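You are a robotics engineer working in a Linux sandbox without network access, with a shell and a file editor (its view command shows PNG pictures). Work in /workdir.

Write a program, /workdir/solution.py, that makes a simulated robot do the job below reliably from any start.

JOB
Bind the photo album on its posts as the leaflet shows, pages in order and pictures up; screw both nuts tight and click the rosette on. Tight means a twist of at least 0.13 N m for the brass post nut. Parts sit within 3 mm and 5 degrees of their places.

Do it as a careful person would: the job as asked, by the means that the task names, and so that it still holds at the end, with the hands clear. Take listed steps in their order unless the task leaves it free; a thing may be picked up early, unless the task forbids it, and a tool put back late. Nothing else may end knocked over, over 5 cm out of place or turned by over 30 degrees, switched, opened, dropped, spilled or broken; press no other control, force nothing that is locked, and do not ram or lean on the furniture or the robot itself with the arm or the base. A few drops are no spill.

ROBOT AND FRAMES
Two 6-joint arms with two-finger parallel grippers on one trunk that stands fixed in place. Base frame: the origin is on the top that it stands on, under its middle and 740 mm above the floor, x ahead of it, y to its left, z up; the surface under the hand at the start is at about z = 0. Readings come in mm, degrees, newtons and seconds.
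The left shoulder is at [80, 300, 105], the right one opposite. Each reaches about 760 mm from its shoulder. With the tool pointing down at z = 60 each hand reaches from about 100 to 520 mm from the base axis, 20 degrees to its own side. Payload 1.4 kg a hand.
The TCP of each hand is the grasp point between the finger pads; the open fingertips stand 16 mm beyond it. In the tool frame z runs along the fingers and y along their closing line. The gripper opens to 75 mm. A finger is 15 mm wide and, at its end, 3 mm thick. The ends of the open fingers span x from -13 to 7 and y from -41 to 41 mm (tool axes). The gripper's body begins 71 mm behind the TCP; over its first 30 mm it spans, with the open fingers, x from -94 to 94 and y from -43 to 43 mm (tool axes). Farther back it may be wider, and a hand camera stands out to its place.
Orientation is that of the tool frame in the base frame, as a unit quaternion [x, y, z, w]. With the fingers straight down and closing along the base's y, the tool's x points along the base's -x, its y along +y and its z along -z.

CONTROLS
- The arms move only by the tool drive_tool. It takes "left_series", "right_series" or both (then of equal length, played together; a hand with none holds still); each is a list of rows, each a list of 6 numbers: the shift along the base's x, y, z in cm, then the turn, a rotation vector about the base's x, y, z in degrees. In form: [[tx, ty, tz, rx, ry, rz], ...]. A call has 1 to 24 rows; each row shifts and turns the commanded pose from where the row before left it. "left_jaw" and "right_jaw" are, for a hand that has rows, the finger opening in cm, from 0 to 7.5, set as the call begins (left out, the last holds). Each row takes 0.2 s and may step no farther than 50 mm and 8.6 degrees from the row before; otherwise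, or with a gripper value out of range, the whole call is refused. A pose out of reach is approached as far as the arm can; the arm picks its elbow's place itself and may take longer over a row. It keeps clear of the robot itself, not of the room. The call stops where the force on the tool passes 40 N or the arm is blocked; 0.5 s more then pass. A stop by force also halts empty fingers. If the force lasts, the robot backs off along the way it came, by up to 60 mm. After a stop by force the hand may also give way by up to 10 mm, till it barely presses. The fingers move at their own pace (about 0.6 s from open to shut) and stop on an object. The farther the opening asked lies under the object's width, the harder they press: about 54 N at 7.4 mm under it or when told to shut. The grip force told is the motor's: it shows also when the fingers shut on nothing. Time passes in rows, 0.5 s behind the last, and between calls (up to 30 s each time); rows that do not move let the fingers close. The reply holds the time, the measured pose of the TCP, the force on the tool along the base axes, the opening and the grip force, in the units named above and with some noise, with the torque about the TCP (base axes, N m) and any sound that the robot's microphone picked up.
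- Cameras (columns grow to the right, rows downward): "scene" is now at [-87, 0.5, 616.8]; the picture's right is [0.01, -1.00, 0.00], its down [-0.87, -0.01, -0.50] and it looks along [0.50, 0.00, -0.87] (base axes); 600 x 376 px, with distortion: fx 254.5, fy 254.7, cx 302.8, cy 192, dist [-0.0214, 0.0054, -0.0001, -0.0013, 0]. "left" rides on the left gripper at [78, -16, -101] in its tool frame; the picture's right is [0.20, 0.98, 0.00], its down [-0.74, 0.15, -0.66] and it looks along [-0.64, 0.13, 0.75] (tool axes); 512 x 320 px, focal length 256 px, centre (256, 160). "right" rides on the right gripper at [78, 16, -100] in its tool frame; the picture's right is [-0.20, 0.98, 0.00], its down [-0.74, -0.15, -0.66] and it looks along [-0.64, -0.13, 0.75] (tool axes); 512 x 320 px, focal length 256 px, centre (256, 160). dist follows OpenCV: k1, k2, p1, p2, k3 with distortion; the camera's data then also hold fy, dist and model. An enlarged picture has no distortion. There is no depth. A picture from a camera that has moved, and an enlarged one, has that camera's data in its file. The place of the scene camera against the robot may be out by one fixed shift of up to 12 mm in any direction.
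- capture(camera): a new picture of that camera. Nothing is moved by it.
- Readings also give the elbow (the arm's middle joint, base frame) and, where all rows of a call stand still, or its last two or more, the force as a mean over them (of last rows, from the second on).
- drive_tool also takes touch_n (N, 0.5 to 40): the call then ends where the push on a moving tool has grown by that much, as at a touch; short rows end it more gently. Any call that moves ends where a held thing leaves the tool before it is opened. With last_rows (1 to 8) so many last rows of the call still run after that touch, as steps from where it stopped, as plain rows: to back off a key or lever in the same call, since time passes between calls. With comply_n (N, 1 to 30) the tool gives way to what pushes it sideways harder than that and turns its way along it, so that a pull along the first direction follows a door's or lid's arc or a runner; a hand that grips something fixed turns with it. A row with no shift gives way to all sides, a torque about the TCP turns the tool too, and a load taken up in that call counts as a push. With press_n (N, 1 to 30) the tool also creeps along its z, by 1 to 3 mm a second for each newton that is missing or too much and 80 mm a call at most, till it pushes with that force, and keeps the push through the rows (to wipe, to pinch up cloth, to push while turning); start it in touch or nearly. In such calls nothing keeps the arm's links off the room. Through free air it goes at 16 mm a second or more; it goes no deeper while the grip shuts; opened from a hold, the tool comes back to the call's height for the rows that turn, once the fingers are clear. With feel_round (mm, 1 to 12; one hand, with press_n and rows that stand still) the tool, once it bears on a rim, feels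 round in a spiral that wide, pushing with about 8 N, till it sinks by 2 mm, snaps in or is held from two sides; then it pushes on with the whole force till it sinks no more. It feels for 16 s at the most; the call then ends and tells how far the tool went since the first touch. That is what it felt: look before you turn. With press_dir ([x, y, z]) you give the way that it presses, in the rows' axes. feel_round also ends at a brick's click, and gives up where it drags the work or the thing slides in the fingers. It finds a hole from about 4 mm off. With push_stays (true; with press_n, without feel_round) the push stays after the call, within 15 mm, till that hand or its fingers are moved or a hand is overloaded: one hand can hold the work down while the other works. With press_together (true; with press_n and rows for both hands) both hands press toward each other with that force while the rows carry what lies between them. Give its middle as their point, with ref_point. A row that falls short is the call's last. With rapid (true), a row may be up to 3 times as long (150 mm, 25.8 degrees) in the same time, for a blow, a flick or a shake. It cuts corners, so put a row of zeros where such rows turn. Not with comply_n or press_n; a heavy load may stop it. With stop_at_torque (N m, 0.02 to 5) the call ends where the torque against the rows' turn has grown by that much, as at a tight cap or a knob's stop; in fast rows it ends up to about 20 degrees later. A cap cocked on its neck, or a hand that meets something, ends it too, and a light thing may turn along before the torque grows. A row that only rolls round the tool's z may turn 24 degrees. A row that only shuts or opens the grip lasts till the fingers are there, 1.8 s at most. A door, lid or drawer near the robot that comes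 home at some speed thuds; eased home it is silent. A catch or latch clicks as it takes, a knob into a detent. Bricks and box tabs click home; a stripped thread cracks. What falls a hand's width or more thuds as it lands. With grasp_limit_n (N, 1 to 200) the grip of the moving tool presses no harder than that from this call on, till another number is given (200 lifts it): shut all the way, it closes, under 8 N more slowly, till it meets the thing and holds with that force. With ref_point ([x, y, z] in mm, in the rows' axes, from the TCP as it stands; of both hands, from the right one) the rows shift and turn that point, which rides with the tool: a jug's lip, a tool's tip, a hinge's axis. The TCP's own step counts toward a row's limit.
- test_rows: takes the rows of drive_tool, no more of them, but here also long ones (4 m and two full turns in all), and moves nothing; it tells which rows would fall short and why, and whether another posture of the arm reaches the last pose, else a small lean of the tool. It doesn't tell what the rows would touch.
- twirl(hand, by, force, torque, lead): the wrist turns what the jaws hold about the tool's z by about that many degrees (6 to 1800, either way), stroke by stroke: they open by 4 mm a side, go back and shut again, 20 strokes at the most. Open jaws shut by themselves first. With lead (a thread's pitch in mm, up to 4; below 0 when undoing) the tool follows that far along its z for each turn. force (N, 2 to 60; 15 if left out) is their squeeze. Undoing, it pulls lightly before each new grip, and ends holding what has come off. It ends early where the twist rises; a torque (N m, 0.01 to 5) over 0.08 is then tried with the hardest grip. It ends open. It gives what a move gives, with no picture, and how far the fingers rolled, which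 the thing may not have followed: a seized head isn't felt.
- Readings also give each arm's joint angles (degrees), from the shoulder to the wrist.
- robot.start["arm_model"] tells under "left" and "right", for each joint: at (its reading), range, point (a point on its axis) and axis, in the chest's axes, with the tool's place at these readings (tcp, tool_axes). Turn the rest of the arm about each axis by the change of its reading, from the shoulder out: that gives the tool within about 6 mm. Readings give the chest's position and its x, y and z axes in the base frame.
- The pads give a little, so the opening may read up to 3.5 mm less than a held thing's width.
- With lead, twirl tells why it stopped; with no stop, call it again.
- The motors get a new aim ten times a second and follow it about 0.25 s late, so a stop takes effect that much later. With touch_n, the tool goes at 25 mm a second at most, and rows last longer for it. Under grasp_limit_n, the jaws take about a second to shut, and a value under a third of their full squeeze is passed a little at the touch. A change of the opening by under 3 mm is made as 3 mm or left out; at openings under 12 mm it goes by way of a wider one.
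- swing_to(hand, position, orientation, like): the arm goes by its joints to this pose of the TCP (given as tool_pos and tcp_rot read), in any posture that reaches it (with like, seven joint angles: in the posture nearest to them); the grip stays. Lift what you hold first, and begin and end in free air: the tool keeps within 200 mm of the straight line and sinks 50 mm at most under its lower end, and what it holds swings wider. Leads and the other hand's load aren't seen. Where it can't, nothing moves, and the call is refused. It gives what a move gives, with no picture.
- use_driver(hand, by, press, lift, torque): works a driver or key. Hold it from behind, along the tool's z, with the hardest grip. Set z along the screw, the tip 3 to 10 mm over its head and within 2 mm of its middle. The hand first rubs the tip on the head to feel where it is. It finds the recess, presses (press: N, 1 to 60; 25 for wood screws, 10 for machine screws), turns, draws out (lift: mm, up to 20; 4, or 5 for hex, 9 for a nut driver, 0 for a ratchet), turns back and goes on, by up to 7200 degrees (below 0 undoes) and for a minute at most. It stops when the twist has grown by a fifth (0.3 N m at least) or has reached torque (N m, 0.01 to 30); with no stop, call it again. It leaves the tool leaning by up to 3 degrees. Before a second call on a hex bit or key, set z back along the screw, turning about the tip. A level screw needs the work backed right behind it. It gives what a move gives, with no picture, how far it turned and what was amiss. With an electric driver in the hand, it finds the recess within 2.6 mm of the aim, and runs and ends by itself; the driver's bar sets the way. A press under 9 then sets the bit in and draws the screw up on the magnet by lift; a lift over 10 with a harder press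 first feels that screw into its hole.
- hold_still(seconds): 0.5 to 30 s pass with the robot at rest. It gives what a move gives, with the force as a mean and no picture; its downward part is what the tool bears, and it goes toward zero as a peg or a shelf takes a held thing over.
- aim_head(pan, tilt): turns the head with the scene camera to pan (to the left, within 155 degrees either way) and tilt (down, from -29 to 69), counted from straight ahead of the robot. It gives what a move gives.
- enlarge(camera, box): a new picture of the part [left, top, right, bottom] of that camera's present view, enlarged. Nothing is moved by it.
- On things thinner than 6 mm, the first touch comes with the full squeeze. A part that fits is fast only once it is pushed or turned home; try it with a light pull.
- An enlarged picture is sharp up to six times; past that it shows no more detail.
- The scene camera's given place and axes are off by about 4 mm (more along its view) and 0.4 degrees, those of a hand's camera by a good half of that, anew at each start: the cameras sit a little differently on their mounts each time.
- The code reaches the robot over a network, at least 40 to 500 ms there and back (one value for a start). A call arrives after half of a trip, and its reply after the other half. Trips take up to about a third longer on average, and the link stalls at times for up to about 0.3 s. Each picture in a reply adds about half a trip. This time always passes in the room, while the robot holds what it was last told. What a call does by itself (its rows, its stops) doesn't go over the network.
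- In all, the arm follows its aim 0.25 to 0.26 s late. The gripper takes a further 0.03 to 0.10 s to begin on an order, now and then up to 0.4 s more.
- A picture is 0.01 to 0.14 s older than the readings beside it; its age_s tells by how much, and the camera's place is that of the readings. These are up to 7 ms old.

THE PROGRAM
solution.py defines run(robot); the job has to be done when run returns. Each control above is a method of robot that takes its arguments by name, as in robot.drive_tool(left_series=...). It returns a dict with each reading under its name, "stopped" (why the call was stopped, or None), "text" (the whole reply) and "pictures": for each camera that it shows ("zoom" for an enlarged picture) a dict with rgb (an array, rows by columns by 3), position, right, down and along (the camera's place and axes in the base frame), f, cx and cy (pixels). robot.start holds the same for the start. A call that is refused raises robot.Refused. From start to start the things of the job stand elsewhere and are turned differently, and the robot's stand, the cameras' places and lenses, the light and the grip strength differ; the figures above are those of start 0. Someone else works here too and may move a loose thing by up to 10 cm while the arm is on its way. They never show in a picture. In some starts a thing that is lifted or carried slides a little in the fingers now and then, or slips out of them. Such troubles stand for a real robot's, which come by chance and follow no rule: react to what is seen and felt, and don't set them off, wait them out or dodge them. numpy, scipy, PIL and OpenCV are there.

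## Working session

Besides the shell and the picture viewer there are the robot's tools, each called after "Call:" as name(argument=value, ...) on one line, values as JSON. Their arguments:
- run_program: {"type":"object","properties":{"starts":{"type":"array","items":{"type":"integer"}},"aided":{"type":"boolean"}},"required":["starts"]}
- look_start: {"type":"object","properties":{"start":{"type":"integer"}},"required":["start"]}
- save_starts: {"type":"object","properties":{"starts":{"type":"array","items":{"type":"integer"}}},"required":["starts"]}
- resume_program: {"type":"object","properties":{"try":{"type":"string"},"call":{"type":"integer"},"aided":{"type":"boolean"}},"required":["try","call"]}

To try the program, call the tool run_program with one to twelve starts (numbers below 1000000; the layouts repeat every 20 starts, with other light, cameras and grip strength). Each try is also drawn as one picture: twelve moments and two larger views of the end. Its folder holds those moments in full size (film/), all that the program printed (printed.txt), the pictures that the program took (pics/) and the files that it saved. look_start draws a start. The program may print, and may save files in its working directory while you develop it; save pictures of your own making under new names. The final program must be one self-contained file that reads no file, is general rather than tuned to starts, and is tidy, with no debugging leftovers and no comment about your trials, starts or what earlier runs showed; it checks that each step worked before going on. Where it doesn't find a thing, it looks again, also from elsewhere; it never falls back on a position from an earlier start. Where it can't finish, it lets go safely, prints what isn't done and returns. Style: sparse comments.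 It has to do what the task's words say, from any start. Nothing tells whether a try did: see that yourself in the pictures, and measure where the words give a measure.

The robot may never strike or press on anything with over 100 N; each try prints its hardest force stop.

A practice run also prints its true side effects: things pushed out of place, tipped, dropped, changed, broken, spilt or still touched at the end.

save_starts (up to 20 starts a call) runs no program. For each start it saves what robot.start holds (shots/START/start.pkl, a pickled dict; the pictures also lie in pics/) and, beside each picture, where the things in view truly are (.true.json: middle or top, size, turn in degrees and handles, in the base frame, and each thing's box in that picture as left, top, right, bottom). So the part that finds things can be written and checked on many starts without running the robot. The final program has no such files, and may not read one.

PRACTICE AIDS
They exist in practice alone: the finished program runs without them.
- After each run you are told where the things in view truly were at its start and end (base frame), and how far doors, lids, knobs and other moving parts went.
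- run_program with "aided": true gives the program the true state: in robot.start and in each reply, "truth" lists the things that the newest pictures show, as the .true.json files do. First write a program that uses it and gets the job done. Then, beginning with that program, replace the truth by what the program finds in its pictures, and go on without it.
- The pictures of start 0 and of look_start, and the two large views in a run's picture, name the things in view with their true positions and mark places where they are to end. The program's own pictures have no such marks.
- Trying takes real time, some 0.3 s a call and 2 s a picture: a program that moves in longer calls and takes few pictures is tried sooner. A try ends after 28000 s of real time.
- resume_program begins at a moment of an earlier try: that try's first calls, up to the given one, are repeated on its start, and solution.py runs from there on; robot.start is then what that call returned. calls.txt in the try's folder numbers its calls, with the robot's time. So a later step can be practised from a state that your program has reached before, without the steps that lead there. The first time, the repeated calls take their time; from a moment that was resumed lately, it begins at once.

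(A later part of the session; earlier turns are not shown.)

Call:
run_program(starts=[20,28,34,38,26,30,24,31,33,37,39,23], aided=true)

```text
start 20: the program ran to its end; ended at 395 s after 256 calls; force stops 0; side effects: none; picture: runs/033_start20/film.png
truly, at the start (base frame, mm): blue album page middle [341.0, 282.0, 23.0], turned -90.0 degrees; brown spacer strip middle [255.0, -108.0, 21.0], turned -90.0 degrees; yellow album page middle [515.0, -108.0, 23.0], turned -90.0 degrees; brown spacer strip middle [305.0, -108.0, 21.0], turned -90.0 degrees; pink album page middle [515.0, 282.0, 23.0], turned -90.0 degrees; brown spacer strip middle [355.0, -108.0, 21.0], turned -90.0 degrees; green album page middle [254.0, 282.0, 23.0], turned -90.0 degrees; brown spacer strip middle [455.0, 87.0, 21.0], turned -90.0 degrees; orange album page middle [428.0, -108.0, 23.0], turned -90.0 degrees; brown spacer strip middle [505.0, 87.0, 21.0], turned -90.0 degrees; teal front cover middle [428.0, 282.0, 24.0], turned -90.0 degrees; brass post nut middle [187.0, 244.0, 10.0], turned -90.0 degrees; brass post nut middle [143.0, 143.0, 7.0], turned 139.0 degrees; red rosette stud middle [239.0, 66.0, 15.0], turned -153.0 degrees; letter e block middle [418.0, -282.0, 21.0], turned -93.0 degrees; heart block middle [344.0, -282.0, 21.0], turned -89.0 degrees
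truly, at the end (base frame, mm): blue album page middle [349.0, 88.0, 18.0], turned -90.0 degrees; brown spacer strip middle [369.0, 88.0, 19.0], turned -90.0 degrees; yellow album page middle [351.0, 88.0, 45.0], turned -90.0 degrees; brown spacer strip middle [305.0, -108.0, 21.0], turned -90.0 degrees; pink album page middle [515.0, 282.0, 23.0], turned -90.0 degrees; brown spacer strip middle [355.0, -108.0, 21.0], turned -90.0 degrees; green album page middle [254.0, 282.0, 23.0], turned -90.0 degrees; brown spacer strip middle [455.0, 87.0, 21.0], turned -90.0 degrees; orange album page middle [428.0, -108.0, 23.0], turned -90.0 degrees; brown spacer strip middle [505.0, 87.0, 21.0], turned -90.0 degrees; teal front cover middle [428.0, 282.0, 24.0], turned -90.0 degrees; brass post nut middle [187.0, 244.0, 10.0], turned -90.0 degrees; brass post nut middle [143.0, 143.0, 7.0], turned 139.0 degrees; red rosette stud middle [239.0, 66.0, 15.0], turned -153.0 degrees; letter o block middle [270.0, -357.0, 21.0], turned -96.0 degrees; red ribbon spool middle [254.0, 439.0, 32.0], turned 0.0 degrees
part, the spacer part, the green part, the spacer part, the orange part, the spacer part, the cover part, the first nut, the second nut, the rosette.
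 real 360s

start 28: the program ran to its end; ended at 1070 s after 884 calls; force stops 0; side effects: none; picture: runs/033_start28/film.png
truly, at the start (base frame, mm): blue album page middle [291.0, 332.0, 23.0], turned -90.0 degrees; brown spacer strip middle [205.0, -58.0, 21.0], turned -90.0 degrees; yellow album page middle [465.0, -58.0, 23.0], turned -90.0 degrees; brown spacer strip middle [255.0, -58.0, 21.0], turned -90.0 degrees; pink album page middle [465.0, 332.0, 23.0], turned -90.0 degrees; brown spacer strip middle [305.0, -58.0, 21.0], turned -90.0 degrees; green album page middle [204.0, 332.0, 23.0], turned -90.0 degrees; brown spacer strip middle [405.0, 137.0, 21.0], turned -90.0 degrees; orange album page middle [378.0, -58.0, 23.0], turned -90.0 degrees; brown spacer strip middle [455.0, 137.0, 21.0], turned -90.0 degrees; teal front cover middle [378.0, 332.0, 24.0], turned -90.0 degrees; brass post nut middle [235.0, 187.0, 16.0], turned 126.0 degrees; brass post nut middle [98.0, 20.0, 7.0], turned 13.0 degrees; red rosette stud middle [151.0, 46.0, 15.0], turned -76.0 degrees; letter w block middle [368.0, -307.0, 21.0], turned -91.0 degrees; letter n block middle [442.0, -307.0, 21.0], turned -95.0 degrees
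truly, at the end (base frame, mm): blue album page middle [300.0, 137.0, 17.0], turned -91.0 degrees; yellow album page middle [300.0, 138.0, 24.0], turned -91.0 degrees; pink album page middle [300.0, 138.0, 31.0], turned -91.0 degrees; green album page middle [300.0, 137.0, 38.0], turned -90.0 degrees; brown spacer strip middle [320.0, 137.0, 40.0], turned -90.0 degrees; orange album page middle [300.0, 138.0, 45.0], turned -91.0 degrees; brown spacer strip middle [320.0, 138.0, 47.0], turned -90.0 degrees; teal front cover middle [301.0, 139.0, 54.0], turned -90.0 degrees; brass post nut middle [321.0, 188.0, 61.0], turned 99.0 degrees; brass post nut middle [320.0, 88.0, 61.0], turned -170.0 degrees; red rosette stud middle [293.0, 139.0, 60.0], turned 164.0 degrees; letter t block middle [294.0, -307.0, 21.0], turned -87.0 degrees; letter o block middle [220.0, -307.0, 21.0], turned -96.0 degrees; iron chase middle [300.0, -467.0, 17.0], turned -90.0 degrees; letter w block middle [368.0, -307.0, 21.0], turned -91.0 degrees; red ribbon spool middle [204.0, 489.0, 32.0], turned 0.0 degrees
 134.37  70.87] 179.42 [ 0.6 -4.4 16.5]
[877 1055s 1724r] depth [ 0.02 -0.01 -6.31] (48, 0.63) [([293.0, 139.0, 60.0], 164.0, 1)]
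The album is bound.
 real 1731s

start 34: the program ran to its end; ended at 651 s after 529 calls; force stops 0; side effects: none; picture: runs/033_start34/film.png
truly, at the start (base frame, mm): blue album page middle [341.0, 332.0, 23.0], turned -90.0 degrees; brown spacer strip middle [255.0, -58.0, 21.0], turned -90.0 degrees; yellow album page middle [515.0, -58.0, 23.0], turned -90.0 degrees; brown spacer strip middle [305.0, -58.0, 21.0], turned -90.0 degrees; pink album page middle [515.0, 332.0, 23.0], turned -90.0 degrees; brown spacer strip middle [355.0, -58.0, 21.0], turned -90.0 degrees; green album page middle [254.0, 332.0, 23.0], turned -90.0 degrees; brown spacer strip middle [455.0, 137.0, 21.0], turned -90.0 degrees; orange album page middle [428.0, -58.0, 23.0], turned -90.0 degrees; brown spacer strip middle [505.0, 137.0, 21.0], turned -90.0 degrees; teal front cover middle [428.0, 332.0, 24.0], turned -90.0 degrees; brass post nut middle [168.0, 292.0, 7.0], turned 41.0 degrees; brass post nut middle [250.0, 234.0, 16.0], turned -1.0 degrees; red rosette stud middle [115.0, 108.0, 6.0], turned 70.0 degrees; letter w block middle [418.0, -307.0, 21.0], turned -91.0 degrees; letter t block middle [344.0, -307.0, 21.0], turned -87.0 degrees
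truly, at the end (base frame, mm): blue album page middle [350.0, 136.0, 18.0], turned -90.0 degrees; brown spacer strip middle [370.0, 136.0, 19.0], turned -90.0 degrees; yellow album page middle [351.0, 137.0, 25.0], turned -90.0 degrees; brown spacer strip middle [370.0, 136.0, 26.0], turned -90.0 degrees; pink album page middle [351.0, 136.0, 31.0], turned -90.0 degrees; brown spacer strip middle [370.0, 137.0, 33.0], turned -90.0 degrees; green album page middle [254.0, 332.0, 23.0], turned -90.0 degrees; brown spacer strip middle [455.0, 137.0, 21.0], turned -90.0 degrees; orange album page middle [428.0, -58.0, 23.0], turned -90.0 degrees; brown spacer strip middle [505.0, 137.0, 21.0], turned -90.0 degrees; teal front cover middle [428.0, 332.0, 24.0], turned -90.0 degrees; brass post nut middle [168.0, 292.0, 7.0], turned 41.0 degrees; brass post nut middle [250.0, 234.0, 16.0], turned -1.0 degrees; red rosette stud middle [115.0, 108.0, 6.0], turned 70.0 degrees; letter o block middle [270.0, -307.0, 21.0], turned -96.0 degrees; letter t block middle [344.0, -307.0, 21.0], turned -87.0 degrees
done: the spacer part, the green part, the spacer part, the orange part, the spacer part, the cover part, the first nut, the second nut, the rosette.
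 real 719s

start 38: the program ran to its end; ended at 959 s after 760 calls; force stops 0; side effects: none; picture: runs/033_start38/film.png
truly, at the start (base frame, mm): blue album page middle [341.0, 382.0, 23.0], turned -90.0 degrees; brown spacer strip middle [255.0, -8.0, 21.0], turned -90.0 degrees; yellow album page middle [515.0, -8.0, 23.0], turned -90.0 degrees; brown spacer strip middle [305.0, -8.0, 21.0], turned -90.0 degrees; pink album page middle [515.0, 382.0, 23.0], turned -90.0 degrees; brown spacer strip middle [355.0, -8.0, 21.0], turned -90.0 degrees; green album page middle [254.0, 382.0, 23.0], turned -90.0 degrees; brown spacer strip middle [455.0, 187.0, 21.0], turned -90.0 degrees; orange album page middle [428.0, -8.0, 23.0], turned -90.0 degrees; brown spacer strip middle [505.0, 187.0, 21.0], turned -90.0 degrees; teal front cover middle [428.0, 382.0, 24.0], turned -90.0 degrees; brass post nut middle [150.0, 266.0, 7.0], turned -58.0 degrees; brass post nut middle [156.0, -12.0, 7.0], turned 51.0 degrees; letter w block middle [418.0, -257.0, 21.0], turned -91.0 degrees; letter t block middle [344.0, -257.0, 21.0], turned -87.0 degrees; letter n block middle [492.0, -257.0, 21.0], turned -95.0 degrees
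truly, at the end (base frame, mm): blue album page middle [351.0, 187.0, 17.0], turned -90.0 degrees; yellow album page middle [351.0, 187.0, 24.0], turned -90.0 degrees; brown spacer strip middle [370.0, 187.0, 26.0], turned -90.0 degrees; pink album page middle [351.0, 188.0, 31.0], turned -90.0 degrees; brown spacer strip middle [371.0, 187.0, 33.0], turned -90.0 degrees; green album page middle [351.0, 187.0, 38.0], turned -90.0 degrees; brown spacer strip middle [371.0, 187.0, 40.0], turned -90.0 degrees; orange album page middle [351.0, 187.0, 45.0], turned -90.0 degrees; brown spacer strip middle [371.0, 188.0, 47.0], turned -90.0 degrees; teal front cover middle [352.0, 188.0, 54.0], turned -90.0 degrees; brass post nut middle [311.0, 55.0, 19.0], turned -124.0 degrees; brass post nut middle [371.0, 137.0, 61.0], turned -156.0 degrees; iron chase middle [350.0, -417.0, 17.0], turned -90.0 degrees; letter o block middle [270.0, -257.0, 21.0], turned -96.0 degrees; green project board middle [380.0, -417.0, 9.0], turned -90.0 degrees; letter t block middle [344.0, -257.0, 21.0], turned -87.0 degrees
he {thing.kind} cannot be gripped where it lies')
<run_path>.Trouble: the nut cannot be gripped where it lies

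Not done: the second nut, the rosette.
 real 1429s

start 26: the program ran to its end; ended at 335 s after 339 calls; force stops 0; side effects: none; picture: runs/033_start26/film.png
truly, at the start (base frame, mm): blue album page middle [341.0, 382.0, 23.0], turned -90.0 degrees; brown spacer strip middle [255.0, -8.0, 21.0], turned -90.0 degrees; yellow album page middle [515.0, -8.0, 23.0], turned -90.0 degrees; brown spacer strip middle [305.0, -8.0, 21.0], turned -90.0 degrees; pink album page middle [515.0, 382.0, 23.0], turned -90.0 degrees; brown spacer strip middle [355.0, -8.0, 21.0], turned -90.0 degrees; green album page middle [254.0, 382.0, 23.0], turned -90.0 degrees; brown spacer strip middle [455.0, 187.0, 21.0], turned -90.0 degrees; orange album page middle [428.0, -8.0, 23.0], turned -90.0 degrees; brown spacer strip middle [505.0, 187.0, 21.0], turned -90.0 degrees; teal front cover middle [428.0, 382.0, 24.0], turned -90.0 degrees; brass post nut middle [91.0, 82.0, 7.0], turned 12.0 degrees; brass post nut middle [239.0, 256.0, 16.0], turned 104.0 degrees; red rosette stud middle [175.0, 58.0, 6.0], turned 102.0 degrees; letter w block middle [418.0, -257.0, 21.0], turned -91.0 degrees; letter t block middle [344.0, -257.0, 21.0], turned -87.0 degrees
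truly, at the end (base frame, mm): blue album page middle [350.0, 188.0, 18.0], turned -90.0 degrees; brown spacer strip middle [369.0, 188.0, 19.0], turned -90.0 degrees; yellow album page middle [557.0, 17.0, 14.0], turned -89.0 degrees; brown spacer strip middle [305.0, -8.0, 21.0], turned -90.0 degrees; pink album page middle [515.0, 382.0, 23.0], turned -90.0 degrees; brown spacer strip middle [355.0, -8.0, 21.0], turned -90.0 degrees; green album page middle [254.0, 382.0, 23.0], turned -90.0 degrees; brown spacer strip middle [455.0, 187.0, 21.0], turned -90.0 degrees; orange album page middle [428.0, -8.0, 23.0], turned -90.0 degrees; brown spacer strip middle [505.0, 187.0, 21.0], turned -90.0 degrees; teal front cover middle [428.0, 382.0, 24.0], turned -90.0 degrees; brass post nut middle [91.0, 82.0, 7.0], turned 12.0 degrees; brass post nut middle [239.0, 256.0, 16.0], turned 104.0 degrees; red rosette stud middle [175.0, 58.0, 6.0], turned 102.0 degrees; iron chase middle [350.0, -417.0, 17.0], turned -90.0 degrees; letter o block middle [270.0, -257.0, 21.0], turned -96.0 degrees
part, the spacer part, the green part, the spacer part, the orange part, the spacer part, the cover part, the first nut, the second nut, the rosette.
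 real 400s

start 30: the program ran to its end; ended at 595 s after 558 calls; force stops 0; side effects: none; picture: runs/033_start30/film.png
truly, at the start (base frame, mm): blue album page middle [341.0, 482.0, 23.0], turned -90.0 degrees; brown spacer strip middle [255.0, 92.0, 21.0], turned -90.0 degrees; yellow album page middle [515.0, 92.0, 23.0], turned -90.0 degrees; brown spacer strip middle [305.0, 92.0, 21.0], turned -90.0 degrees; pink album page middle [515.0, 482.0, 23.0], turned -90.0 degrees; brown spacer strip middle [355.0, 92.0, 21.0], turned -90.0 degrees; green album page middle [254.0, 482.0, 23.0], turned -90.0 degrees; brown spacer strip middle [455.0, 287.0, 21.0], turned -90.0 degrees; orange album page middle [428.0, 92.0, 23.0], turned -90.0 degrees; brown spacer strip middle [505.0, 287.0, 21.0], turned -90.0 degrees; teal front cover middle [428.0, 482.0, 24.0], turned -90.0 degrees; brass post nut middle [74.0, 446.0, 7.0], turned -21.0 degrees; brass post nut middle [298.0, 345.0, 16.0], turned -178.0 degrees; red rosette stud middle [291.0, 289.0, 15.0], turned 30.0 degrees; iron chase middle [350.0, -317.0, 17.0], turned -90.0 degrees; green project board middle [380.0, -317.0, 9.0], turned -90.0 degrees
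truly, at the end (base frame, mm): blue album page middle [349.0, 287.0, 18.0], turned -90.0 degrees; yellow album page middle [349.0, 287.0, 25.0], turned -90.0 degrees; pink album page middle [349.0, 288.0, 31.0], turned -90.0 degrees; brown spacer strip middle [369.0, 288.0, 33.0], turned -90.0 degrees; green album page middle [254.0, 482.0, 23.0], turned -90.0 degrees; brown spacer strip middle [455.0, 287.0, 21.0], turned -90.0 degrees; orange album page middle [428.0, 92.0, 23.0], turned -90.0 degrees; brown spacer strip middle [505.0, 287.0, 21.0], turned -90.0 degrees; teal front cover middle [428.0, 482.0, 24.0], turned -90.0 degrees; brass post nut middle [298.0, 345.0, 16.0], turned -178.0 degrees; red rosette stud middle [291.0, 289.0, 15.0], turned 30.0 degrees; iron chase middle [350.0, -317.0, 17.0], turned -90.0 degrees; teal back cover middle [349.0, 288.0, 37.0], turned -90.0 degrees; green project board middle [380.0, -317.0, 9.0], turned -90.0 degrees; grey project board middle [380.0, 287.0, 10.0], turned -90.0 degrees; wooden spacing bar middle [485.0, -317.0, 23.0], turned -90.0 degrees
t has moved

Not done: the green part, the spacer part, the orange part, the spacer part, the cover part, the first nut, the second nut, the rosette.
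 real 667s

start 24: the program ran to its end; ended at 1350 s after 1000 calls; force stops 0; side effects: none; picture: runs/033_start24/film.png
truly, at the start (base frame, mm): blue album page middle [341.0, 282.0, 23.0], turned -90.0 degrees; brown spacer strip middle [255.0, -108.0, 21.0], turned -90.0 degrees; yellow album page middle [515.0, -108.0, 23.0], turned -90.0 degrees; brown spacer strip middle [305.0, -108.0, 21.0], turned -90.0 degrees; pink album page middle [515.0, 282.0, 23.0], turned -90.0 degrees; brown spacer strip middle [355.0, -108.0, 21.0], turned -90.0 degrees; green album page middle [254.0, 282.0, 23.0], turned -90.0 degrees; brown spacer strip middle [455.0, 87.0, 21.0], turned -90.0 degrees; orange album page middle [428.0, -108.0, 23.0], turned -90.0 degrees; brown spacer strip middle [505.0, 87.0, 21.0], turned -90.0 degrees; teal front cover middle [428.0, 282.0, 24.0], turned -90.0 degrees; brass post nut middle [139.0, -68.0, 7.0], turned -41.0 degrees; brass post nut middle [202.0, -13.0, 16.0], turned 118.0 degrees; red rosette stud middle [195.0, 83.0, 13.0], turned 104.0 degrees; letter e block middle [418.0, -282.0, 21.0], turned -93.0 degrees; heart block middle [344.0, -282.0, 21.0], turned -89.0 degrees
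truly, at the end (base frame, mm): blue album page middle [350.0, 87.0, 17.0], turned -90.0 degrees; yellow album page middle [350.0, 87.0, 24.0], turned -90.0 degrees; pink album page middle [350.0, 88.0, 31.0], turned -90.0 degrees; green album page middle [350.0, 88.0, 38.0], turned -90.0 degrees; brown spacer strip middle [370.0, 88.0, 40.0], turned -90.0 degrees; orange album page middle [350.0, 87.0, 45.0], turned -90.0 degrees; brown spacer strip middle [370.0, 88.0, 47.0], turned -90.0 degrees; teal front cover middle [351.0, 89.0, 54.0], turned -90.0 degrees; brass post nut middle [370.0, 38.0, 61.0], turned -20.0 degrees; brass post nut middle [370.0, 138.0, 61.0], turned -75.0 degrees; red rosette stud middle [343.0, 89.0, 60.0], turned -166.0 degrees; letter o block middle [270.0, -357.0, 21.0], turned -96.0 degrees; red ribbon spool middle [254.0, 439.0, 32.0], turned 0.0 degrees; letter t block middle [344.0, -357.0, 21.0], turned -87.0 degrees; letter k block middle [270.0, -282.0, 21.0], turned -85.0 degrees; yellow ribbon spool middle [171.0, 439.0, 32.0], turned 0.0 degrees
  97.45  71.46] 179.42 [-2.5  0.2 14.5]
[993 1334s 2104r] depth [ 0.86 -0.24 -6.42] (52, 0.67) [([343.0, 89.0, 60.0], -166.0, 1)]
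The album is bound.
 real 2112s

start 31: the program ran to its end; ended at 1037 s after 870 calls; force stops 0; side effects: none; picture: runs/033_start31/film.png
truly, at the start (base frame, mm): blue album page middle [341.0, 282.0, 23.0], turned -90.0 degrees; brown spacer strip middle [255.0, -108.0, 21.0], turned -90.0 degrees; yellow album page middle [515.0, -108.0, 23.0], turned -90.0 degrees; brown spacer strip middle [305.0, -108.0, 21.0], turned -90.0 degrees; pink album page middle [515.0, 282.0, 23.0], turned -90.0 degrees; brown spacer strip middle [355.0, -108.0, 21.0], turned -90.0 degrees; green album page middle [254.0, 282.0, 23.0], turned -90.0 degrees; brown spacer strip middle [455.0, 87.0, 21.0], turned -90.0 degrees; orange album page middle [428.0, -108.0, 23.0], turned -90.0 degrees; brown spacer strip middle [505.0, 87.0, 21.0], turned -90.0 degrees; teal front cover middle [428.0, 282.0, 24.0], turned -90.0 degrees; brass post nut middle [187.0, -126.0, 10.0], turned 91.0 degrees; brass post nut middle [277.0, 97.0, 16.0], turned -40.0 degrees; red rosette stud middle [410.0, 146.0, 15.0], turned -8.0 degrees; letter e block middle [418.0, -282.0, 21.0], turned -93.0 degrees; heart block middle [344.0, -282.0, 21.0], turned -89.0 degrees
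truly, at the end (base frame, mm): blue album page middle [350.0, 87.0, 17.0], turned -90.0 degrees; yellow album page middle [350.0, 88.0, 24.0], turned -90.0 degrees; pink album page middle [350.0, 89.0, 31.0], turned -90.0 degrees; green album page middle [350.0, 88.0, 38.0], turned -90.0 degrees; brown spacer strip middle [371.0, 88.0, 40.0], turned -90.0 degrees; orange album page middle [351.0, 89.0, 45.0], turned -90.0 degrees; brown spacer strip middle [370.0, 88.0, 47.0], turned -90.0 degrees; teal front cover middle [350.0, 87.0, 54.0], turned -90.0 degrees; brass post nut middle [370.0, 138.0, 61.0], turned 117.0 degrees; brass post nut middle [370.0, 38.0, 61.0], turned -42.0 degrees; red rosette stud middle [342.0, 87.0, 60.0], turned -135.0 degrees; letter o block middle [270.0, -357.0, 21.0], turned -96.0 degrees; red ribbon spool middle [254.0, 439.0, 32.0], turned 0.0 degrees; letter t block middle [344.0, -357.0, 21.0], turned -87.0 degrees; letter k block middle [270.0, -282.0, 21.0], turned -85.0 degrees; pink ribbon spool middle [254.0, 495.0, 32.0], turned 0.0 degrees
  84.92  71.03] 179.04 [ 0.6 -3.9 21.7]
[864 1023s 1802r] depth [ 0.98 -0.29 -7.05] (53, 0.69) [([342.0, 87.0, 60.0], -135.0, 1)]
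The album is bound.
 real 1809s

start 33: the program ran to its end; ended at 1131 s after 1009 calls; force stops 0; side effects: none; picture: runs/033_start33/film.png
truly, at the start (base frame, mm): blue album page middle [341.0, 282.0, 23.0], turned -90.0 degrees; brown spacer strip middle [255.0, -108.0, 21.0], turned -90.0 degrees; yellow album page middle [515.0, -108.0, 23.0], turned -90.0 degrees; brown spacer strip middle [305.0, -108.0, 21.0], turned -90.0 degrees; pink album page middle [515.0, 282.0, 23.0], turned -90.0 degrees; brown spacer strip middle [355.0, -108.0, 21.0], turned -90.0 degrees; green album page middle [254.0, 282.0, 23.0], turned -90.0 degrees; brown spacer strip middle [455.0, 87.0, 21.0], turned -90.0 degrees; orange album page middle [428.0, -108.0, 23.0], turned -90.0 degrees; brown spacer strip middle [505.0, 87.0, 21.0], turned -90.0 degrees; teal front cover middle [428.0, 282.0, 24.0], turned -90.0 degrees; brass post nut middle [272.0, 76.0, 16.0], turned 33.0 degrees; brass post nut middle [177.0, 243.0, 7.0], turned -30.0 degrees; red rosette stud middle [75.0, -105.0, 6.0], turned 173.0 degrees; letter e block middle [418.0, -282.0, 21.0], turned -93.0 degrees; heart block middle [344.0, -282.0, 21.0], turned -89.0 degrees
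truly, at the end (base frame, mm): blue album page middle [350.0, 88.0, 17.0], turned -90.0 degrees; yellow album page middle [351.0, 89.0, 24.0], turned -90.0 degrees; pink album page middle [350.0, 88.0, 31.0], turned -90.0 degrees; green album page middle [350.0, 88.0, 38.0], turned -90.0 degrees; brown spacer strip middle [370.0, 88.0, 40.0], turned -90.0 degrees; orange album page middle [350.0, 89.0, 45.0], turned -90.0 degrees; brown spacer strip middle [371.0, 89.0, 47.0], turned -91.0 degrees; teal front cover middle [351.0, 89.0, 54.0], turned -90.0 degrees; brass post nut middle [371.0, 138.0, 61.0], turned -83.0 degrees; brass post nut middle [370.0, 38.0, 61.0], turned 169.0 degrees; red rosette stud middle [343.0, 89.0, 60.0], turned 44.0 degrees; letter o block middle [270.0, -357.0, 21.0], turned -96.0 degrees; red ribbon spool middle [254.0, 439.0, 32.0], turned 0.0 degrees; letter t block middle [344.0, -357.0, 21.0], turned -87.0 degrees; letter k block middle [270.0, -282.0, 21.0], turned -85.0 degrees; pink ribbon spool middle [254.0, 495.0, 32.0], turned 0.0 degrees
99  93.74  67.99] 179.0 [-2.1 -1.6 22.3]
[1002 1117s 1837r] depth [ 0.61 -0.18 -6.51] (48, 0.63) [([343.0, 89.0, 60.0], 44.0, 1)]
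The album is bound.
 real 1844s

start 37: the program ran to its end; ended at 796 s after 719 calls; force stops 0; side effects: none; picture: runs/033_start37/film.png
truly, at the start (base frame, mm): blue album page middle [341.0, 282.0, 23.0], turned -90.0 degrees; brown spacer strip middle [255.0, -108.0, 21.0], turned -90.0 degrees; yellow album page middle [515.0, -108.0, 23.0], turned -90.0 degrees; brown spacer strip middle [305.0, -108.0, 21.0], turned -90.0 degrees; pink album page middle [515.0, 282.0, 23.0], turned -90.0 degrees; brown spacer strip middle [355.0, -108.0, 21.0], turned -90.0 degrees; green album page middle [254.0, 282.0, 23.0], turned -90.0 degrees; brown spacer strip middle [455.0, 87.0, 21.0], turned -90.0 degrees; orange album page middle [428.0, -108.0, 23.0], turned -90.0 degrees; brown spacer strip middle [505.0, 87.0, 21.0], turned -90.0 degrees; teal front cover middle [428.0, 282.0, 24.0], turned -90.0 degrees; brass post nut middle [187.0, -99.0, 10.0], turned -88.0 degrees; brass post nut middle [406.0, 128.0, 16.0], turned 126.0 degrees; red rosette stud middle [144.0, 162.0, 6.0], turned 116.0 degrees; letter e block middle [418.0, -282.0, 21.0], turned -93.0 degrees; heart block middle [344.0, -282.0, 21.0], turned -89.0 degrees
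truly, at the end (base frame, mm): blue album page middle [349.0, 86.0, 17.0], turned -90.0 degrees; yellow album page middle [350.0, 87.0, 24.0], turned -90.0 degrees; pink album page middle [350.0, 86.0, 31.0], turned -90.0 degrees; green album page middle [350.0, 87.0, 38.0], turned -91.0 degrees; orange album page middle [351.0, 86.0, 45.0], turned -90.0 degrees; brown spacer strip middle [370.0, 87.0, 47.0], turned -90.0 degrees; teal front cover middle [351.0, 87.0, 54.0], turned -90.0 degrees; brass post nut middle [192.0, -94.0, 9.0], turned -71.0 degrees; brass post nut middle [370.0, 36.0, 61.0], turned -56.0 degrees; red rosette stud middle [144.0, 162.0, 6.0], turned 116.0 degrees; letter o block middle [270.0, -357.0, 21.0], turned -96.0 degrees; red ribbon spool middle [254.0, 439.0, 32.0], turned 0.0 degrees; letter t block middle [344.0, -357.0, 21.0], turned -87.0 degrees; letter k block middle [270.0, -282.0, 21.0], turned -85.0 degrees; pink ribbon spool middle [254.0, 495.0, 32.0], turned 0.0 degrees; yellow ribbon spool middle [171.0, 439.0, 32.0], turned 0.0 degrees
he {thing.kind} cannot be gripped where it lies')
<run_path>.Trouble: the nut cannot be gripped where it lies

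Not done: the second nut, the rosette.
 real 1200s

start 39: the program ran to its end; ended at 1027 s after 765 calls; force stops 0; side effects: none; picture: runs/033_start39/film.png
truly, at the start (base frame, mm): blue album page middle [291.0, 332.0, 23.0], turned -90.0 degrees; brown spacer strip middle [205.0, -58.0, 21.0], turned -90.0 degrees; yellow album page middle [465.0, -58.0, 23.0], turned -90.0 degrees; brown spacer strip middle [255.0, -58.0, 21.0], turned -90.0 degrees; pink album page middle [465.0, 332.0, 23.0], turned -90.0 degrees; brown spacer strip middle [305.0, -58.0, 21.0], turned -90.0 degrees; green album page middle [204.0, 332.0, 23.0], turned -90.0 degrees; brown spacer strip middle [405.0, 137.0, 21.0], turned -90.0 degrees; orange album page middle [378.0, -58.0, 23.0], turned -90.0 degrees; brown spacer strip middle [455.0, 137.0, 21.0], turned -90.0 degrees; teal front cover middle [378.0, 332.0, 24.0], turned -90.0 degrees; brass post nut middle [244.0, 171.0, 16.0], turned -116.0 degrees; brass post nut middle [490.0, 120.0, 16.0], turned 123.0 degrees; red rosette stud middle [158.0, -92.0, 15.0], turned -63.0 degrees; letter w block middle [368.0, -307.0, 21.0], turned -91.0 degrees; letter n block middle [442.0, -307.0, 21.0], turned -95.0 degrees
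truly, at the end (base frame, mm): blue album page middle [301.0, 137.0, 17.0], turned -90.0 degrees; yellow album page middle [301.0, 137.0, 24.0], turned -90.0 degrees; pink album page middle [301.0, 137.0, 31.0], turned -90.0 degrees; green album page middle [301.0, 137.0, 38.0], turned -90.0 degrees; orange album page middle [301.0, 138.0, 45.0], turned -90.0 degrees; brown spacer strip middle [321.0, 138.0, 47.0], turned -90.0 degrees; teal front cover middle [301.0, 138.0, 54.0], turned -90.0 degrees; brass post nut middle [321.0, 188.0, 61.0], turned -110.0 degrees; brass post nut middle [320.0, 88.0, 61.0], turned -124.0 degrees; red rosette stud middle [293.0, 138.0, 60.0], turned 165.0 degrees; letter t block middle [294.0, -307.0, 21.0], turned -87.0 degrees; letter o block middle [220.0, -307.0, 21.0], turned -96.0 degrees; iron chase middle [300.0, -467.0, 17.0], turned -90.0 degrees; letter w block middle [368.0, -307.0, 21.0], turned -91.0 degrees; red ribbon spool middle [204.0, 489.0, 32.0], turned 0.0 degrees; green project board middle [330.0, -467.0, 9.0], turned -90.0 degrees
 144.4   69.42] 179.89 [ 0.1 -1.5 15. ]
[758 1012s 1779r] depth [ 0.1  -0.03 -7.07] (50, 0.65) [([293.0, 138.0, 60.0], 165.0, 1)]
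The album is bound.
 real 1786s

start 23: the program ran to its end; ended at 1164 s after 854 calls; force stops 0; side effects: none; picture: runs/033_start23/film.png
truly, at the start (base frame, mm): blue album page middle [341.0, 282.0, 23.0], turned -90.0 degrees; brown spacer strip middle [255.0, -108.0, 21.0], turned -90.0 degrees; yellow album page middle [515.0, -108.0, 23.0], turned -90.0 degrees; brown spacer strip middle [305.0, -108.0, 21.0], turned -90.0 degrees; pink album page middle [515.0, 282.0, 23.0], turned -90.0 degrees; brown spacer strip middle [355.0, -108.0, 21.0], turned -90.0 degrees; green album page middle [254.0, 282.0, 23.0], turned -90.0 degrees; brown spacer strip middle [455.0, 87.0, 21.0], turned -90.0 degrees; orange album page middle [428.0, -108.0, 23.0], turned -90.0 degrees; brown spacer strip middle [505.0, 87.0, 21.0], turned -90.0 degrees; teal front cover middle [428.0, 282.0, 24.0], turned -90.0 degrees; brass post nut middle [217.0, 35.0, 16.0], turned -146.0 degrees; brass post nut middle [218.0, -8.0, 16.0], turned 121.0 degrees; red rosette stud middle [132.0, 161.0, 6.0], turned 73.0 degrees; letter e block middle [418.0, -282.0, 21.0], turned -93.0 degrees; heart block middle [344.0, -282.0, 21.0], turned -89.0 degrees
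truly, at the end (base frame, mm): blue album page middle [350.0, 88.0, 17.0], turned -90.0 degrees; yellow album page middle [350.0, 88.0, 24.0], turned -90.0 degrees; pink album page middle [350.0, 88.0, 31.0], turned -91.0 degrees; green album page middle [350.0, 88.0, 38.0], turned -90.0 degrees; brown spacer strip middle [370.0, 88.0, 40.0], turned -90.0 degrees; orange album page middle [351.0, 88.0, 45.0], turned -91.0 degrees; brown spacer strip middle [370.0, 88.0, 47.0], turned -90.0 degrees; teal front cover middle [351.0, 88.0, 54.0], turned -90.0 degrees; brass post nut middle [371.0, 138.0, 61.0], turned 9.0 degrees; brass post nut middle [370.0, 38.0, 61.0], turned 122.0 degrees; red rosette stud middle [343.0, 89.0, 60.0], turned 10.0 degrees; letter o block middle [270.0, -357.0, 21.0], turned -96.0 degrees; red ribbon spool middle [254.0, 439.0, 32.0], turned 0.0 degrees; letter t block middle [344.0, -357.0, 21.0], turned -87.0 degrees; letter k block middle [270.0, -282.0, 21.0], turned -85.0 degrees; pink ribbon spool middle [254.0, 495.0, 32.0], turned 0.0 degrees
98  85.72  67.88] 179.31 [-0.4 -4.  17. ]
[847 1148s 1737r] depth [ 0.81 -0.23 -6.08] (52, 0.67) [([343.0, 89.0, 60.0], 10.0, 1)]
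The album is bound.
 real 1744s
```

```bash
cd /workdir; for s in 20 23 24 26 28 30 31 33 34 37 38 39; do echo "== $s"; grep -E "^Trouble|^While|reply|REFUSED" runs/033_start$s/log.txt | cut -c1-150 | uniq -c | head -12; done
```

```text
== 20
      1 [100 139s 148r]    reply left None {'left hand out of reach, approached as far as the arm can': 'row 4 (row 4: joint 4 at its end (1 is at the shoulde
      6 Trouble with the yellow part: a pose is out of reach.
== 23
      1 Trouble with the spacer part: the spacer part does not go on the posts.
      1 [843 1142s 1721r]    reply left None {'heard': 'snap'}
== 24
      2 Trouble with the spacer part: the spacer part does not go on the posts.
      1 [944 1269s 2008r]    reply left stopped in row 8 (left hand): the force on the tool changed by as much as was asked; the commanded pose now lies on th
      1 [989 1330s 2089r]    reply left None {'heard': 'snap'}
== 26
      1 Trouble with the spacer part: the spacer part does not go on the posts.
      1 Trouble with the yellow part: the yellow part has moved.
      1 Trouble with the yellow part: the grip missed the yellow part.
      4 Trouble with the yellow part: no yellow part is to be seen.
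== 28
      1 [66 86s 79r]    reply left stopped in row 1 (left hand): the held thing left the tool; the commanded pose is now the measured one {'stopped in row 1 (
      1 Trouble with the blue part: the blue part slipped out of the fingers.
      1     reply = self.drive(self.rows([nudge(self.reading, d * min(1, (i + 1) / n)) for i in range(n + 1)]), jaw, **options)
      1 [873 1051s 1714r]    reply left None {'heard': 'snap'}
== 30
      1 Trouble with the blue part: no blue part is to be seen.
      1 [187 200s 220r]    reply left None {'left hand out of reach, approached as far as the arm can': 'row 12 (row 12: joint 4, 6 at its end (1 is at the sh
      6 Trouble with the green part: the green part has moved.
== 31
      1 [672 740s 1310r]    reply right None {'right hand out of reach, approached as far as the arm can': "row 2 (row 2: the arm would meet the robot's body;
      1 [673 740s 1311r]    reply right None {'right hand out of reach, approached as far as the arm can': "row 1 (row 1: the arm would meet the robot's body;
      1 [860 1019s 1786r]    reply left None {'heard': 'snap'}
== 33
      1 Trouble with the yellow part: a pose is out of reach.
      1 Trouble with the spacer part: the spacer part does not go on the posts.
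      1 [642 577s 839r]    reply left stopped in row 5 (left hand): the held thing left the tool; the commanded pose is now the measured one {'stopped in row 
      1 Trouble with the first nut: the nut part slipped out of the fingers.
      1     reply = self.drive(self.rows(self.path(q)), jaw)
      1 [821 861s 1392r]    reply left stopped in row 3 (left hand): the force on the tool changed by as much as was asked; the commanded pose now lies on the
      1 [998 1113s 1823r]    reply left None {'heard': 'snap'}
== 34
      1 [355 380s 506r]    reply left stopped in row 4 (left hand): the force on the tool changed by as much as was asked; the commanded pose now lies on the 
      1 [362 389s 516r]    reply left stopped in row 4 (left hand): the force on the tool changed by as much as was asked; the commanded pose now lies on the 
      1 [369 398s 525r]    reply left stopped in row 3 (left hand): the force on the tool changed by as much as was asked; the commanded pose now lies on the 
      1 Trouble with the spacer part: the spacer part sticks on the posts.
      1 [385 427s 545r]    reply left stopped in row 4 (left hand): the force on the tool changed by as much as was asked; the commanded pose now lies on the 
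      1 [392 436s 554r]    reply left stopped in row 5 (left hand): the force on the tool changed by as much as was asked; the commanded pose now lies on the 
      1 [399 445s 564r]    reply left stopped in row 6 (left hand): the force on the tool changed by as much as was asked; the commanded pose now lies on the 
      1 Trouble with the spacer part: the spacer part sticks on the posts.
      1 [415 474s 585r]    reply left stopped in row 6 (left hand): the force on the tool changed by as much as was asked; the commanded pose now lies on the 
      1 [422 484s 592r]    reply left stopped in row 5 (left hand): the force on the tool changed by as much as was asked; the commanded pose now lies on the 
      1 [429 492s 599r]    reply left stopped in row 5 (left hand): the force on the tool changed by as much as was asked; the commanded pose now lies on the 
      1 Trouble with the spacer part: the spacer part sticks on the posts.
== 37
      2 Trouble with the spacer part: the spacer part does not go on the posts.
      1 [575 562s 754r]    reply left stopped in row 4 (left hand): the held thing left the tool; the commanded pose is now the measured one {'stopped in row 
      1 Trouble with the first nut: the nut part slipped out of the fingers.
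      1     reply = self.drive(self.rows(self.path(q)), jaw)
      6 Trouble with the second nut: the nut cannot be gripped where it lies.
== 38
      1 [681 847s 1344r]    reply left None {'left hand out of reach, approached as far as the arm can': "row 3 (row 3: the arm would meet the robot's body; s
      1 [682 848s 1344r]    reply left None {'left hand out of reach, approached as far as the arm can': "row 1 (row 1: the arm would meet the robot's body; s
      1 [683 849s 1345r]    reply left None {'left hand out of reach, approached as far as the arm can': "row 1 (row 1: the arm would meet the robot's body; s
      1 [684 850s 1345r]    reply left None {'left hand out of reach, approached as far as the arm can': "row 1 (row 1: the arm would meet the robot's body; s
      1 [685 851s 1346r]    reply left None {'left hand out of reach, approached as far as the arm can': "row 1 (row 1: the arm would meet the robot's body; s
      1 [694 867s 1363r]    reply left stopped in row 4 (left hand): the force on the tool changed by as much as was asked; the commanded pose now lies on the
      6 Trouble with the second nut: the nut cannot be gripped where it lies.
== 39
      1 [483 545s 738r]    reply left stopped in row 4 (left hand): the held thing left the tool; the commanded pose is now the measured one {'stopped in row 
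      1 Trouble with the first nut: the nut part slipped out of the fingers.
      1     reply = self.drive(self.rows([nudge(self.reading, d * min(1, (i + 1) / n)) for i in range(n + 1)]), jaw, **options)
      1 [754 1008s 1763r]    reply left None {'heard': 'snap'}
```

```bash
cd /workdir && awk '/grips yellow/{f=1} f' runs/033_start20/log.txt | grep -v "^ \|^<run\|^$\|cam \|locate" | cut -c1-175 | head -48; grep -A8 TROUBLE runs/033_start20/log.txt | grep "line\|in " | cut -c1-110| head -8; grep "errors" runs/033_start20/log.txt | cut -c1-200
```

```text
[142 188s 209r] grips yellow right -6.5 [ 0.   -7.29 12.7 ] -90.0 20.0 75
[144 192s 211r] refind yellow [ 0.16 -1.05  0.98 -0.03 -0.02  0.01] (152, 0.88) [1.0]
[146 194s 213r] refind yellow [ 0.09  0.31 -0.1  -0.09  0.12  0.06] (217, 0.9) [1.0, 1.0]
[150 200s 216r] at grip [-0.1  -0.47 -0.09  0.03  0.26  0.04] [-4.8 -1.3 -1. ]
[151 203s 218r] gripped yellow 55.2 [-2.1 -0.1 -0.5]
[155 208s 225r] in hand [-0.18  0.24  2.93  0.25  0.    0.05] (217, 0.84) 55.2
[157 208s 227r] posts [346.86  90.17   8.99] -0.34 [(26, 0.9), (30, 0.94)] top [-0.59  0.08  8.49 -0.13 -0.28  0.32] [(196, 0.82), (117, 0.63)]
[160 212s 231r]    track [ 0.25  1.38 -0.26 -0.05 -0.81 -0.31] [(282, 0.92), (314, 0.92)] sd [0.09 0.06 0.06 0.05 0.11 0.08]
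[160 212s 231r] miss [ 4.75 -0.45 16.59  4.43 -0.45 16.49] 1.59 [-3.2 -3.9 -2.3]
[163 216s 235r]    track [ 0.34 -0.13 -1.14 -0.04 -0.02  0.08] [(286, 0.93), (329, 0.96)] sd [0.08 0.06 0.07 0.06 0.11 0.08]
[163 216s 235r] miss [-0.98 -2.02  0.61 -0.88 -2.02 -0.2 ] 0.51 [2.4 3.7 2.4]
[166 218s 239r]    track [ 0.89 -0.71 -0.27 -0.03  0.11 -0.1 ] [(288, 0.94), (327, 0.94)] sd [0.08 0.06 0.07 0.06 0.1  0.07]
[166 218s 239r] miss [ 0.09 -0.55  1.86  0.2  -0.55  1.57] 0.17 [2.6 2.2 0.2]
[169 221s 242r]    track [ 0.2  -0.26 -0.03 -0.07 -0.16 -0.16] [(278, 0.91), (330, 0.95)] sd [0.08 0.06 0.07 0.06 0.1  0.08]
[169 221s 242r] miss [-0.13 -0.24 -4.3  -0.07 -0.24 -4.71] 0.24 [2.3 3.  1.1]
[172 224s 248r]    track [-0.29  0.52  1.47 -0.25 -0.2   0.28] [(263, 0.92), (306, 0.9)] sd [0.09 0.07 0.08 0.07 0.11 0.08]
[172 224s 248r] low -36.42 [  0.04   0.77 -11.34   0.16   0.77 -11.45] 0.58 [ 1.8  2.4 10.5]
[175 227s 255r]    track [ 0.73  0.18  3.82 -0.51 -2.38 -0.28] [(240, 0.92), (298, 0.91)] sd [0.09 0.07 0.07 0.06 0.12 0.08]
[175 227s 255r] low -36.42 [  0.47   0.85 -11.51   0.75   0.85 -11.6 ] 3.31 [-3.8 -6.2 20.9]
[180 233s 261r] hanging 0.0 [ 1.29  0.4  -0.9   0.69  8.83 -0.25] [(68, 0.14), (72, 0.2)]
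[180 233s 261r] hanging 6.0 [-0.82  2.35  8.25  0.71 -2.53  0.11] [(83, 0.17), (42, 0.12)]
[180 233s 261r] hanging 12.0 [-0.37  0.42 12.98  1.37  8.9   0.91] [(194, 0.4), (58, 0.17)]
[180 233s 261r] hanging 18.0 [  2.42   0.35  21.11   0.34 -21.2    0.28] [(407, 0.8), (291, 0.8)]
Trouble with the yellow part: a pose is out of reach.
[181 238s 263r] TROUBLE Traceback (most recent call last):
[188 253s 271r] SAVED 188
[194 262s 279r] hanging 0.0 [ 0.75  0.23 -0.45  1.03  9.6  -0.08] [(66, 0.14), (70, 0.2)]
[194 262s 279r] hanging 6.0 [-0.34  2.72  7.61  0.22 -1.16  0.38] [(46, 0.09), (52, 0.14)]
[194 262s 279r] hanging 12.0 [ 0.85  0.27 13.97  0.84  4.21  0.64] [(240, 0.49), (70, 0.19)]
[194 262s 279r] hanging 18.0 [  2.69   0.32  20.31   0.44 -18.12   0.36] [(373, 0.74), (180, 0.49)]
Trouble with the yellow part: a pose is out of reach.
[195 267s 281r] TROUBLE Traceback (most recent call last):
[201 280s 289r] SAVED 201
[207 290s 298r] hanging 0.0 [ 0.86  0.27 -0.58  0.88  9.44 -0.14] [(66, 0.14), (75, 0.21)]
[207 290s 298r] hanging 6.0 [ 0.04  2.68  7.33  0.67 -2.12  0.49] [(52, 0.11), (55, 0.15)]
[207 290s 298r] hanging 12.0 [ 0.82  0.25 13.95  0.73  4.33  0.55] [(236, 0.48), (71, 0.2)]
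[207 290s 298r] hanging 18.0 [  2.5    0.34  20.74   0.38 -19.06   0.32] [(455, 0.9), (195, 0.53)]
Trouble with the yellow part: a pose is out of reach.
[208 294s 300r] TROUBLE Traceback (most recent call last):
[214 308s 308r] SAVED 214
[220 317s 315r] hanging 0.0 [ 0.97  0.17 -0.85  1.19  9.35  0.02] [(66, 0.14), (76, 0.21)]
[220 317s 315r] hanging 6.0 [-0.34  2.62  8.19 -0.07 -1.77  0.38] [(36, 0.07), (57, 0.16)]
[220 317s 315r] hanging 12.0 [ 0.83  0.21 13.72  0.4   4.82  0.35] [(215, 0.44), (70, 0.2)]
[220 317s 315r] hanging 18.0 [  2.67   0.41  20.83   0.31 -20.81   0.27] [(433, 0.85), (300, 0.82)]
Trouble with the yellow part: a pose is out of reach.
[221 322s 317r] TROUBLE Traceback (most recent call last):
[227 336s 324r] SAVED 227
[233 345s 332r] hanging 0.0 [ 1.05  0.17 -0.44  0.67  9.07 -0.03] [(65, 0.14), (66, 0.18)]
  File "solution.py", line 1778, in work
  File "solution.py", line 1329, in add
  File "solution.py", line 1316, in seated
  File "solution.py", line 1778, in work
  File "solution.py", line 1324, in add
  File "solution.py", line 1316, in seated
  File "solution.py", line 1778, in work
  File "solution.py", line 1324, in add
[39 56s 52r] errors left [ 0.23 -0.32 -0.19 -2.58  0.75 -0.37] [-13.28   2.98  -0.87] [-1.13  0.9   1.24] [-2.53  2.04  2.79] cast [ 0.01 -0.  ]
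[52 82s 70r] errors right [ 0.23  0.1  -0.09 -0.84  0.92  2.27] [-5.4   0.42  0.13] [-5.86 -0.73  1.  ] [ 4.07  1.24 -1.09] cast [0.02 0.  ]
```

```bash
cd /workdir && awk '/grips yellow/{f=1} f' runs/033_start26/log.txt | grep -v "^ \|^<run\|^$\|cam \|locate" | cut -c1-175 | head -60
```

```text
[208 186s 240r] grips yellow right -1.43 [  0.   -21.29  12.21] -90.0 28.0 75
[213 192s 244r] refind yellow [ 1.8   4.75  0.75  0.06 -0.01  0.39] (25, 0.14) [0.0, 0.44]
Trouble with the yellow part: the yellow part has moved.
[213 192s 244r] TROUBLE Traceback (most recent call last):
[219 204s 251r] SAVED 219
[222 209s 254r] confirm cover [421.16 387.28  19.02] -0.05 (315, 0.98) [1.0, 1.0]
[223 209s 255r] confirm green [246.42 386.71  19.  ] -0.02 (375, 0.89) [1.0, 1.0]
[224 209s 255r] confirm orange [420.55  -3.53  19.  ] -0.02 (400, 1.0) [1.0, 1.0]
[225 209s 256r] confirm pink [507.94 386.77  19.  ] -0.02 (344, 1.0) [1.0, 1.0]
[226 209s 256r] confirm spacer [297.47  -3.66  19.  ] -0.01 (205, 0.92) [1.0, 1.0]
[226 209s 256r] confirm spacer [347.3   -3.54  19.  ] -0.03 (199, 0.93) [1.0, 1.0]
[227 209s 257r] confirm spacer [447.61 191.52  19.  ] -0.01 (180, 0.93) [1.0, 1.0]
[227 209s 257r] confirm spacer [497.73 191.53  19.  ] -0.02 (178, 0.95) [1.0, 1.0]
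[228 209s 257r] confirm yellow [506.92  -3.71  19.75] 0.02 (376, 1.0) [1.0, 1.0]
[229 209s 260r] grips yellow right -1.43 [  0.   -21.29  12.21] -90.0 28.0 75
[238 229s 273r] refind yellow [ 1.94 -0.38 -0.03 -0.35  0.07  0.36] (162, 0.85) [1.0, 1.0]
[240 231s 275r] refind yellow [-0.98 -0.15 -0.07  0.11  0.   -0.43] (188, 0.88) [1.0, 0.76]
[241 233s 279r] at grip [-17.66  -5.44   9.59  -1.09   3.8   -1.22] [-4.3 -3.8 18.9]
[242 238s 287r] gripped yellow 18.3 [-3.8 -5.   9.9]
Trouble with the yellow part: the grip missed the yellow part.
[243 240s 290r] TROUBLE Traceback (most recent call last):
[249 252s 303r] SAVED 249
[252 257s 307r] confirm cover [421.13 387.31  19.02] -0.04 (321, 1.0) [1.0, 1.0]
[253 257s 307r] confirm green [246.41 386.74  18.99] -0.03 (376, 0.89) [1.0, 1.0]
[254 257s 308r] confirm orange [420.55  -3.5   19.  ] -0.02 (400, 1.0) [1.0, 1.0]
[255 257s 308r] confirm pink [507.93 386.8   19.  ] -0.02 (343, 0.99) [1.0, 1.0]
[256 257s 309r] confirm spacer [297.48  -3.64  19.  ] -0.01 (206, 0.92) [1.0, 1.0]
[256 257s 309r] confirm spacer [347.31  -3.5   18.99] -0.03 (201, 0.93) [1.0, 1.0]
[257 257s 309r] confirm spacer [447.61 191.57  19.  ] -0.01 (179, 0.93) [1.0, 1.0]
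[257 257s 309r] confirm spacer [497.72 191.56  19.  ] -0.02 (177, 0.94) [1.0, 1.0]
[258 257s 310r] confirm yellow [509.51  -6.03  19.65] -0.03 (60, 0.16) [0.35, 0.45]
[259 257s 313r] confirm yellow [536.23  21.27  17.63] 178.88 (139, 0.4) [0.25, 0.05]
[259 257s 313r] confirm yellow [536.9   21.35  17.59] -179.96 (118, 0.36) [0.3, 0.4]
[259 257s 313r] confirm yellow [481.88  26.03  48.42] -2.38 (149, 0.41) [0.15, 0.4]
[262 266s 318r] confirm cover [421.15 387.22  19.03] -0.03 (291, 0.91) [1.0, 1.0]
[263 266s 318r] confirm green [246.42 386.71  18.99] -0.03 (415, 0.98) [1.0, 1.0]
[264 266s 319r] confirm orange [420.54  -3.52  19.  ] -0.03 (401, 1.0) [1.0, 1.0]
[265 266s 319r] confirm pink [507.93 386.78  19.  ] -0.02 (344, 1.0) [1.0, 1.0]
[266 266s 320r] confirm spacer [297.48  -3.64  19.  ] -0.01 (205, 0.92) [1.0, 1.0]
[266 266s 320r] confirm spacer [347.3   -3.51  18.99] -0.03 (200, 0.93) [1.0, 1.0]
[267 266s 320r] confirm spacer [447.6  191.57  19.  ] -0.01 (179, 0.93) [1.0, 1.0]
[267 266s 320r] confirm spacer [497.73 191.56  19.  ] -0.02 (176, 0.94) [1.0, 1.0]
[269 266s 325r] confirm yellow [536.98  21.25  16.83] 179.44 (139, 0.4) [0.2, 0.05]
[269 266s 325r] confirm yellow [536.7   21.46  17.81] 179.4 (119, 0.37) [0.15, 0.35]
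[269 266s 325r] confirm yellow [475.77  26.76  54.38] -2.15 (149, 0.41) [0.25, 0.45]
Trouble with the yellow part: no yellow part is to be seen.
[269 266s 325r] TROUBLE Traceback (most recent call last):
[271 272s 326r] SAVED 271
[274 277s 329r] confirm cover [421.13 387.3   19.03] -0.04 (316, 0.99) [1.0, 1.0]
[275 277s 330r] confirm green [246.42 386.74  18.99] -0.03 (371, 0.88) [1.0, 1.0]
[276 277s 331r] confirm orange [420.55  -3.49  19.  ] -0.02 (402, 1.0) [1.0, 1.0]
[277 277s 331r] confirm pink [507.93 386.79  19.  ] -0.02 (343, 1.0) [1.0, 1.0]
[278 277s 332r] confirm spacer [297.48  -3.64  19.  ] -0.01 (206, 0.92) [1.0, 1.0]
[278 277s 332r] confirm spacer [347.31  -3.5   18.99] -0.03 (201, 0.93) [1.0, 1.0]
[279 277s 332r] confirm spacer [447.6  191.57  19.  ] -0.01 (180, 0.93) [1.0, 1.0]
[279 277s 332r] confirm spacer [497.72 191.57  19.  ] -0.01 (179, 0.95) [1.0, 1.0]
[281 277s 336r] confirm yellow [537.    21.24  16.83] -179.91 (140, 0.4) [0.2, 0.05]
[281 277s 337r] confirm yellow [536.78  21.19  18.09] -179.69 (141, 0.43) [0.35, 0.2]
[281 277s 337r] confirm yellow [472.91  27.11  57.2 ] -1.79 (152, 0.42) [0.35, 0.35]
[284 286s 341r] confirm cover [421.14 387.23  19.04] -0.03 (291, 0.91) [1.0, 1.0]
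```

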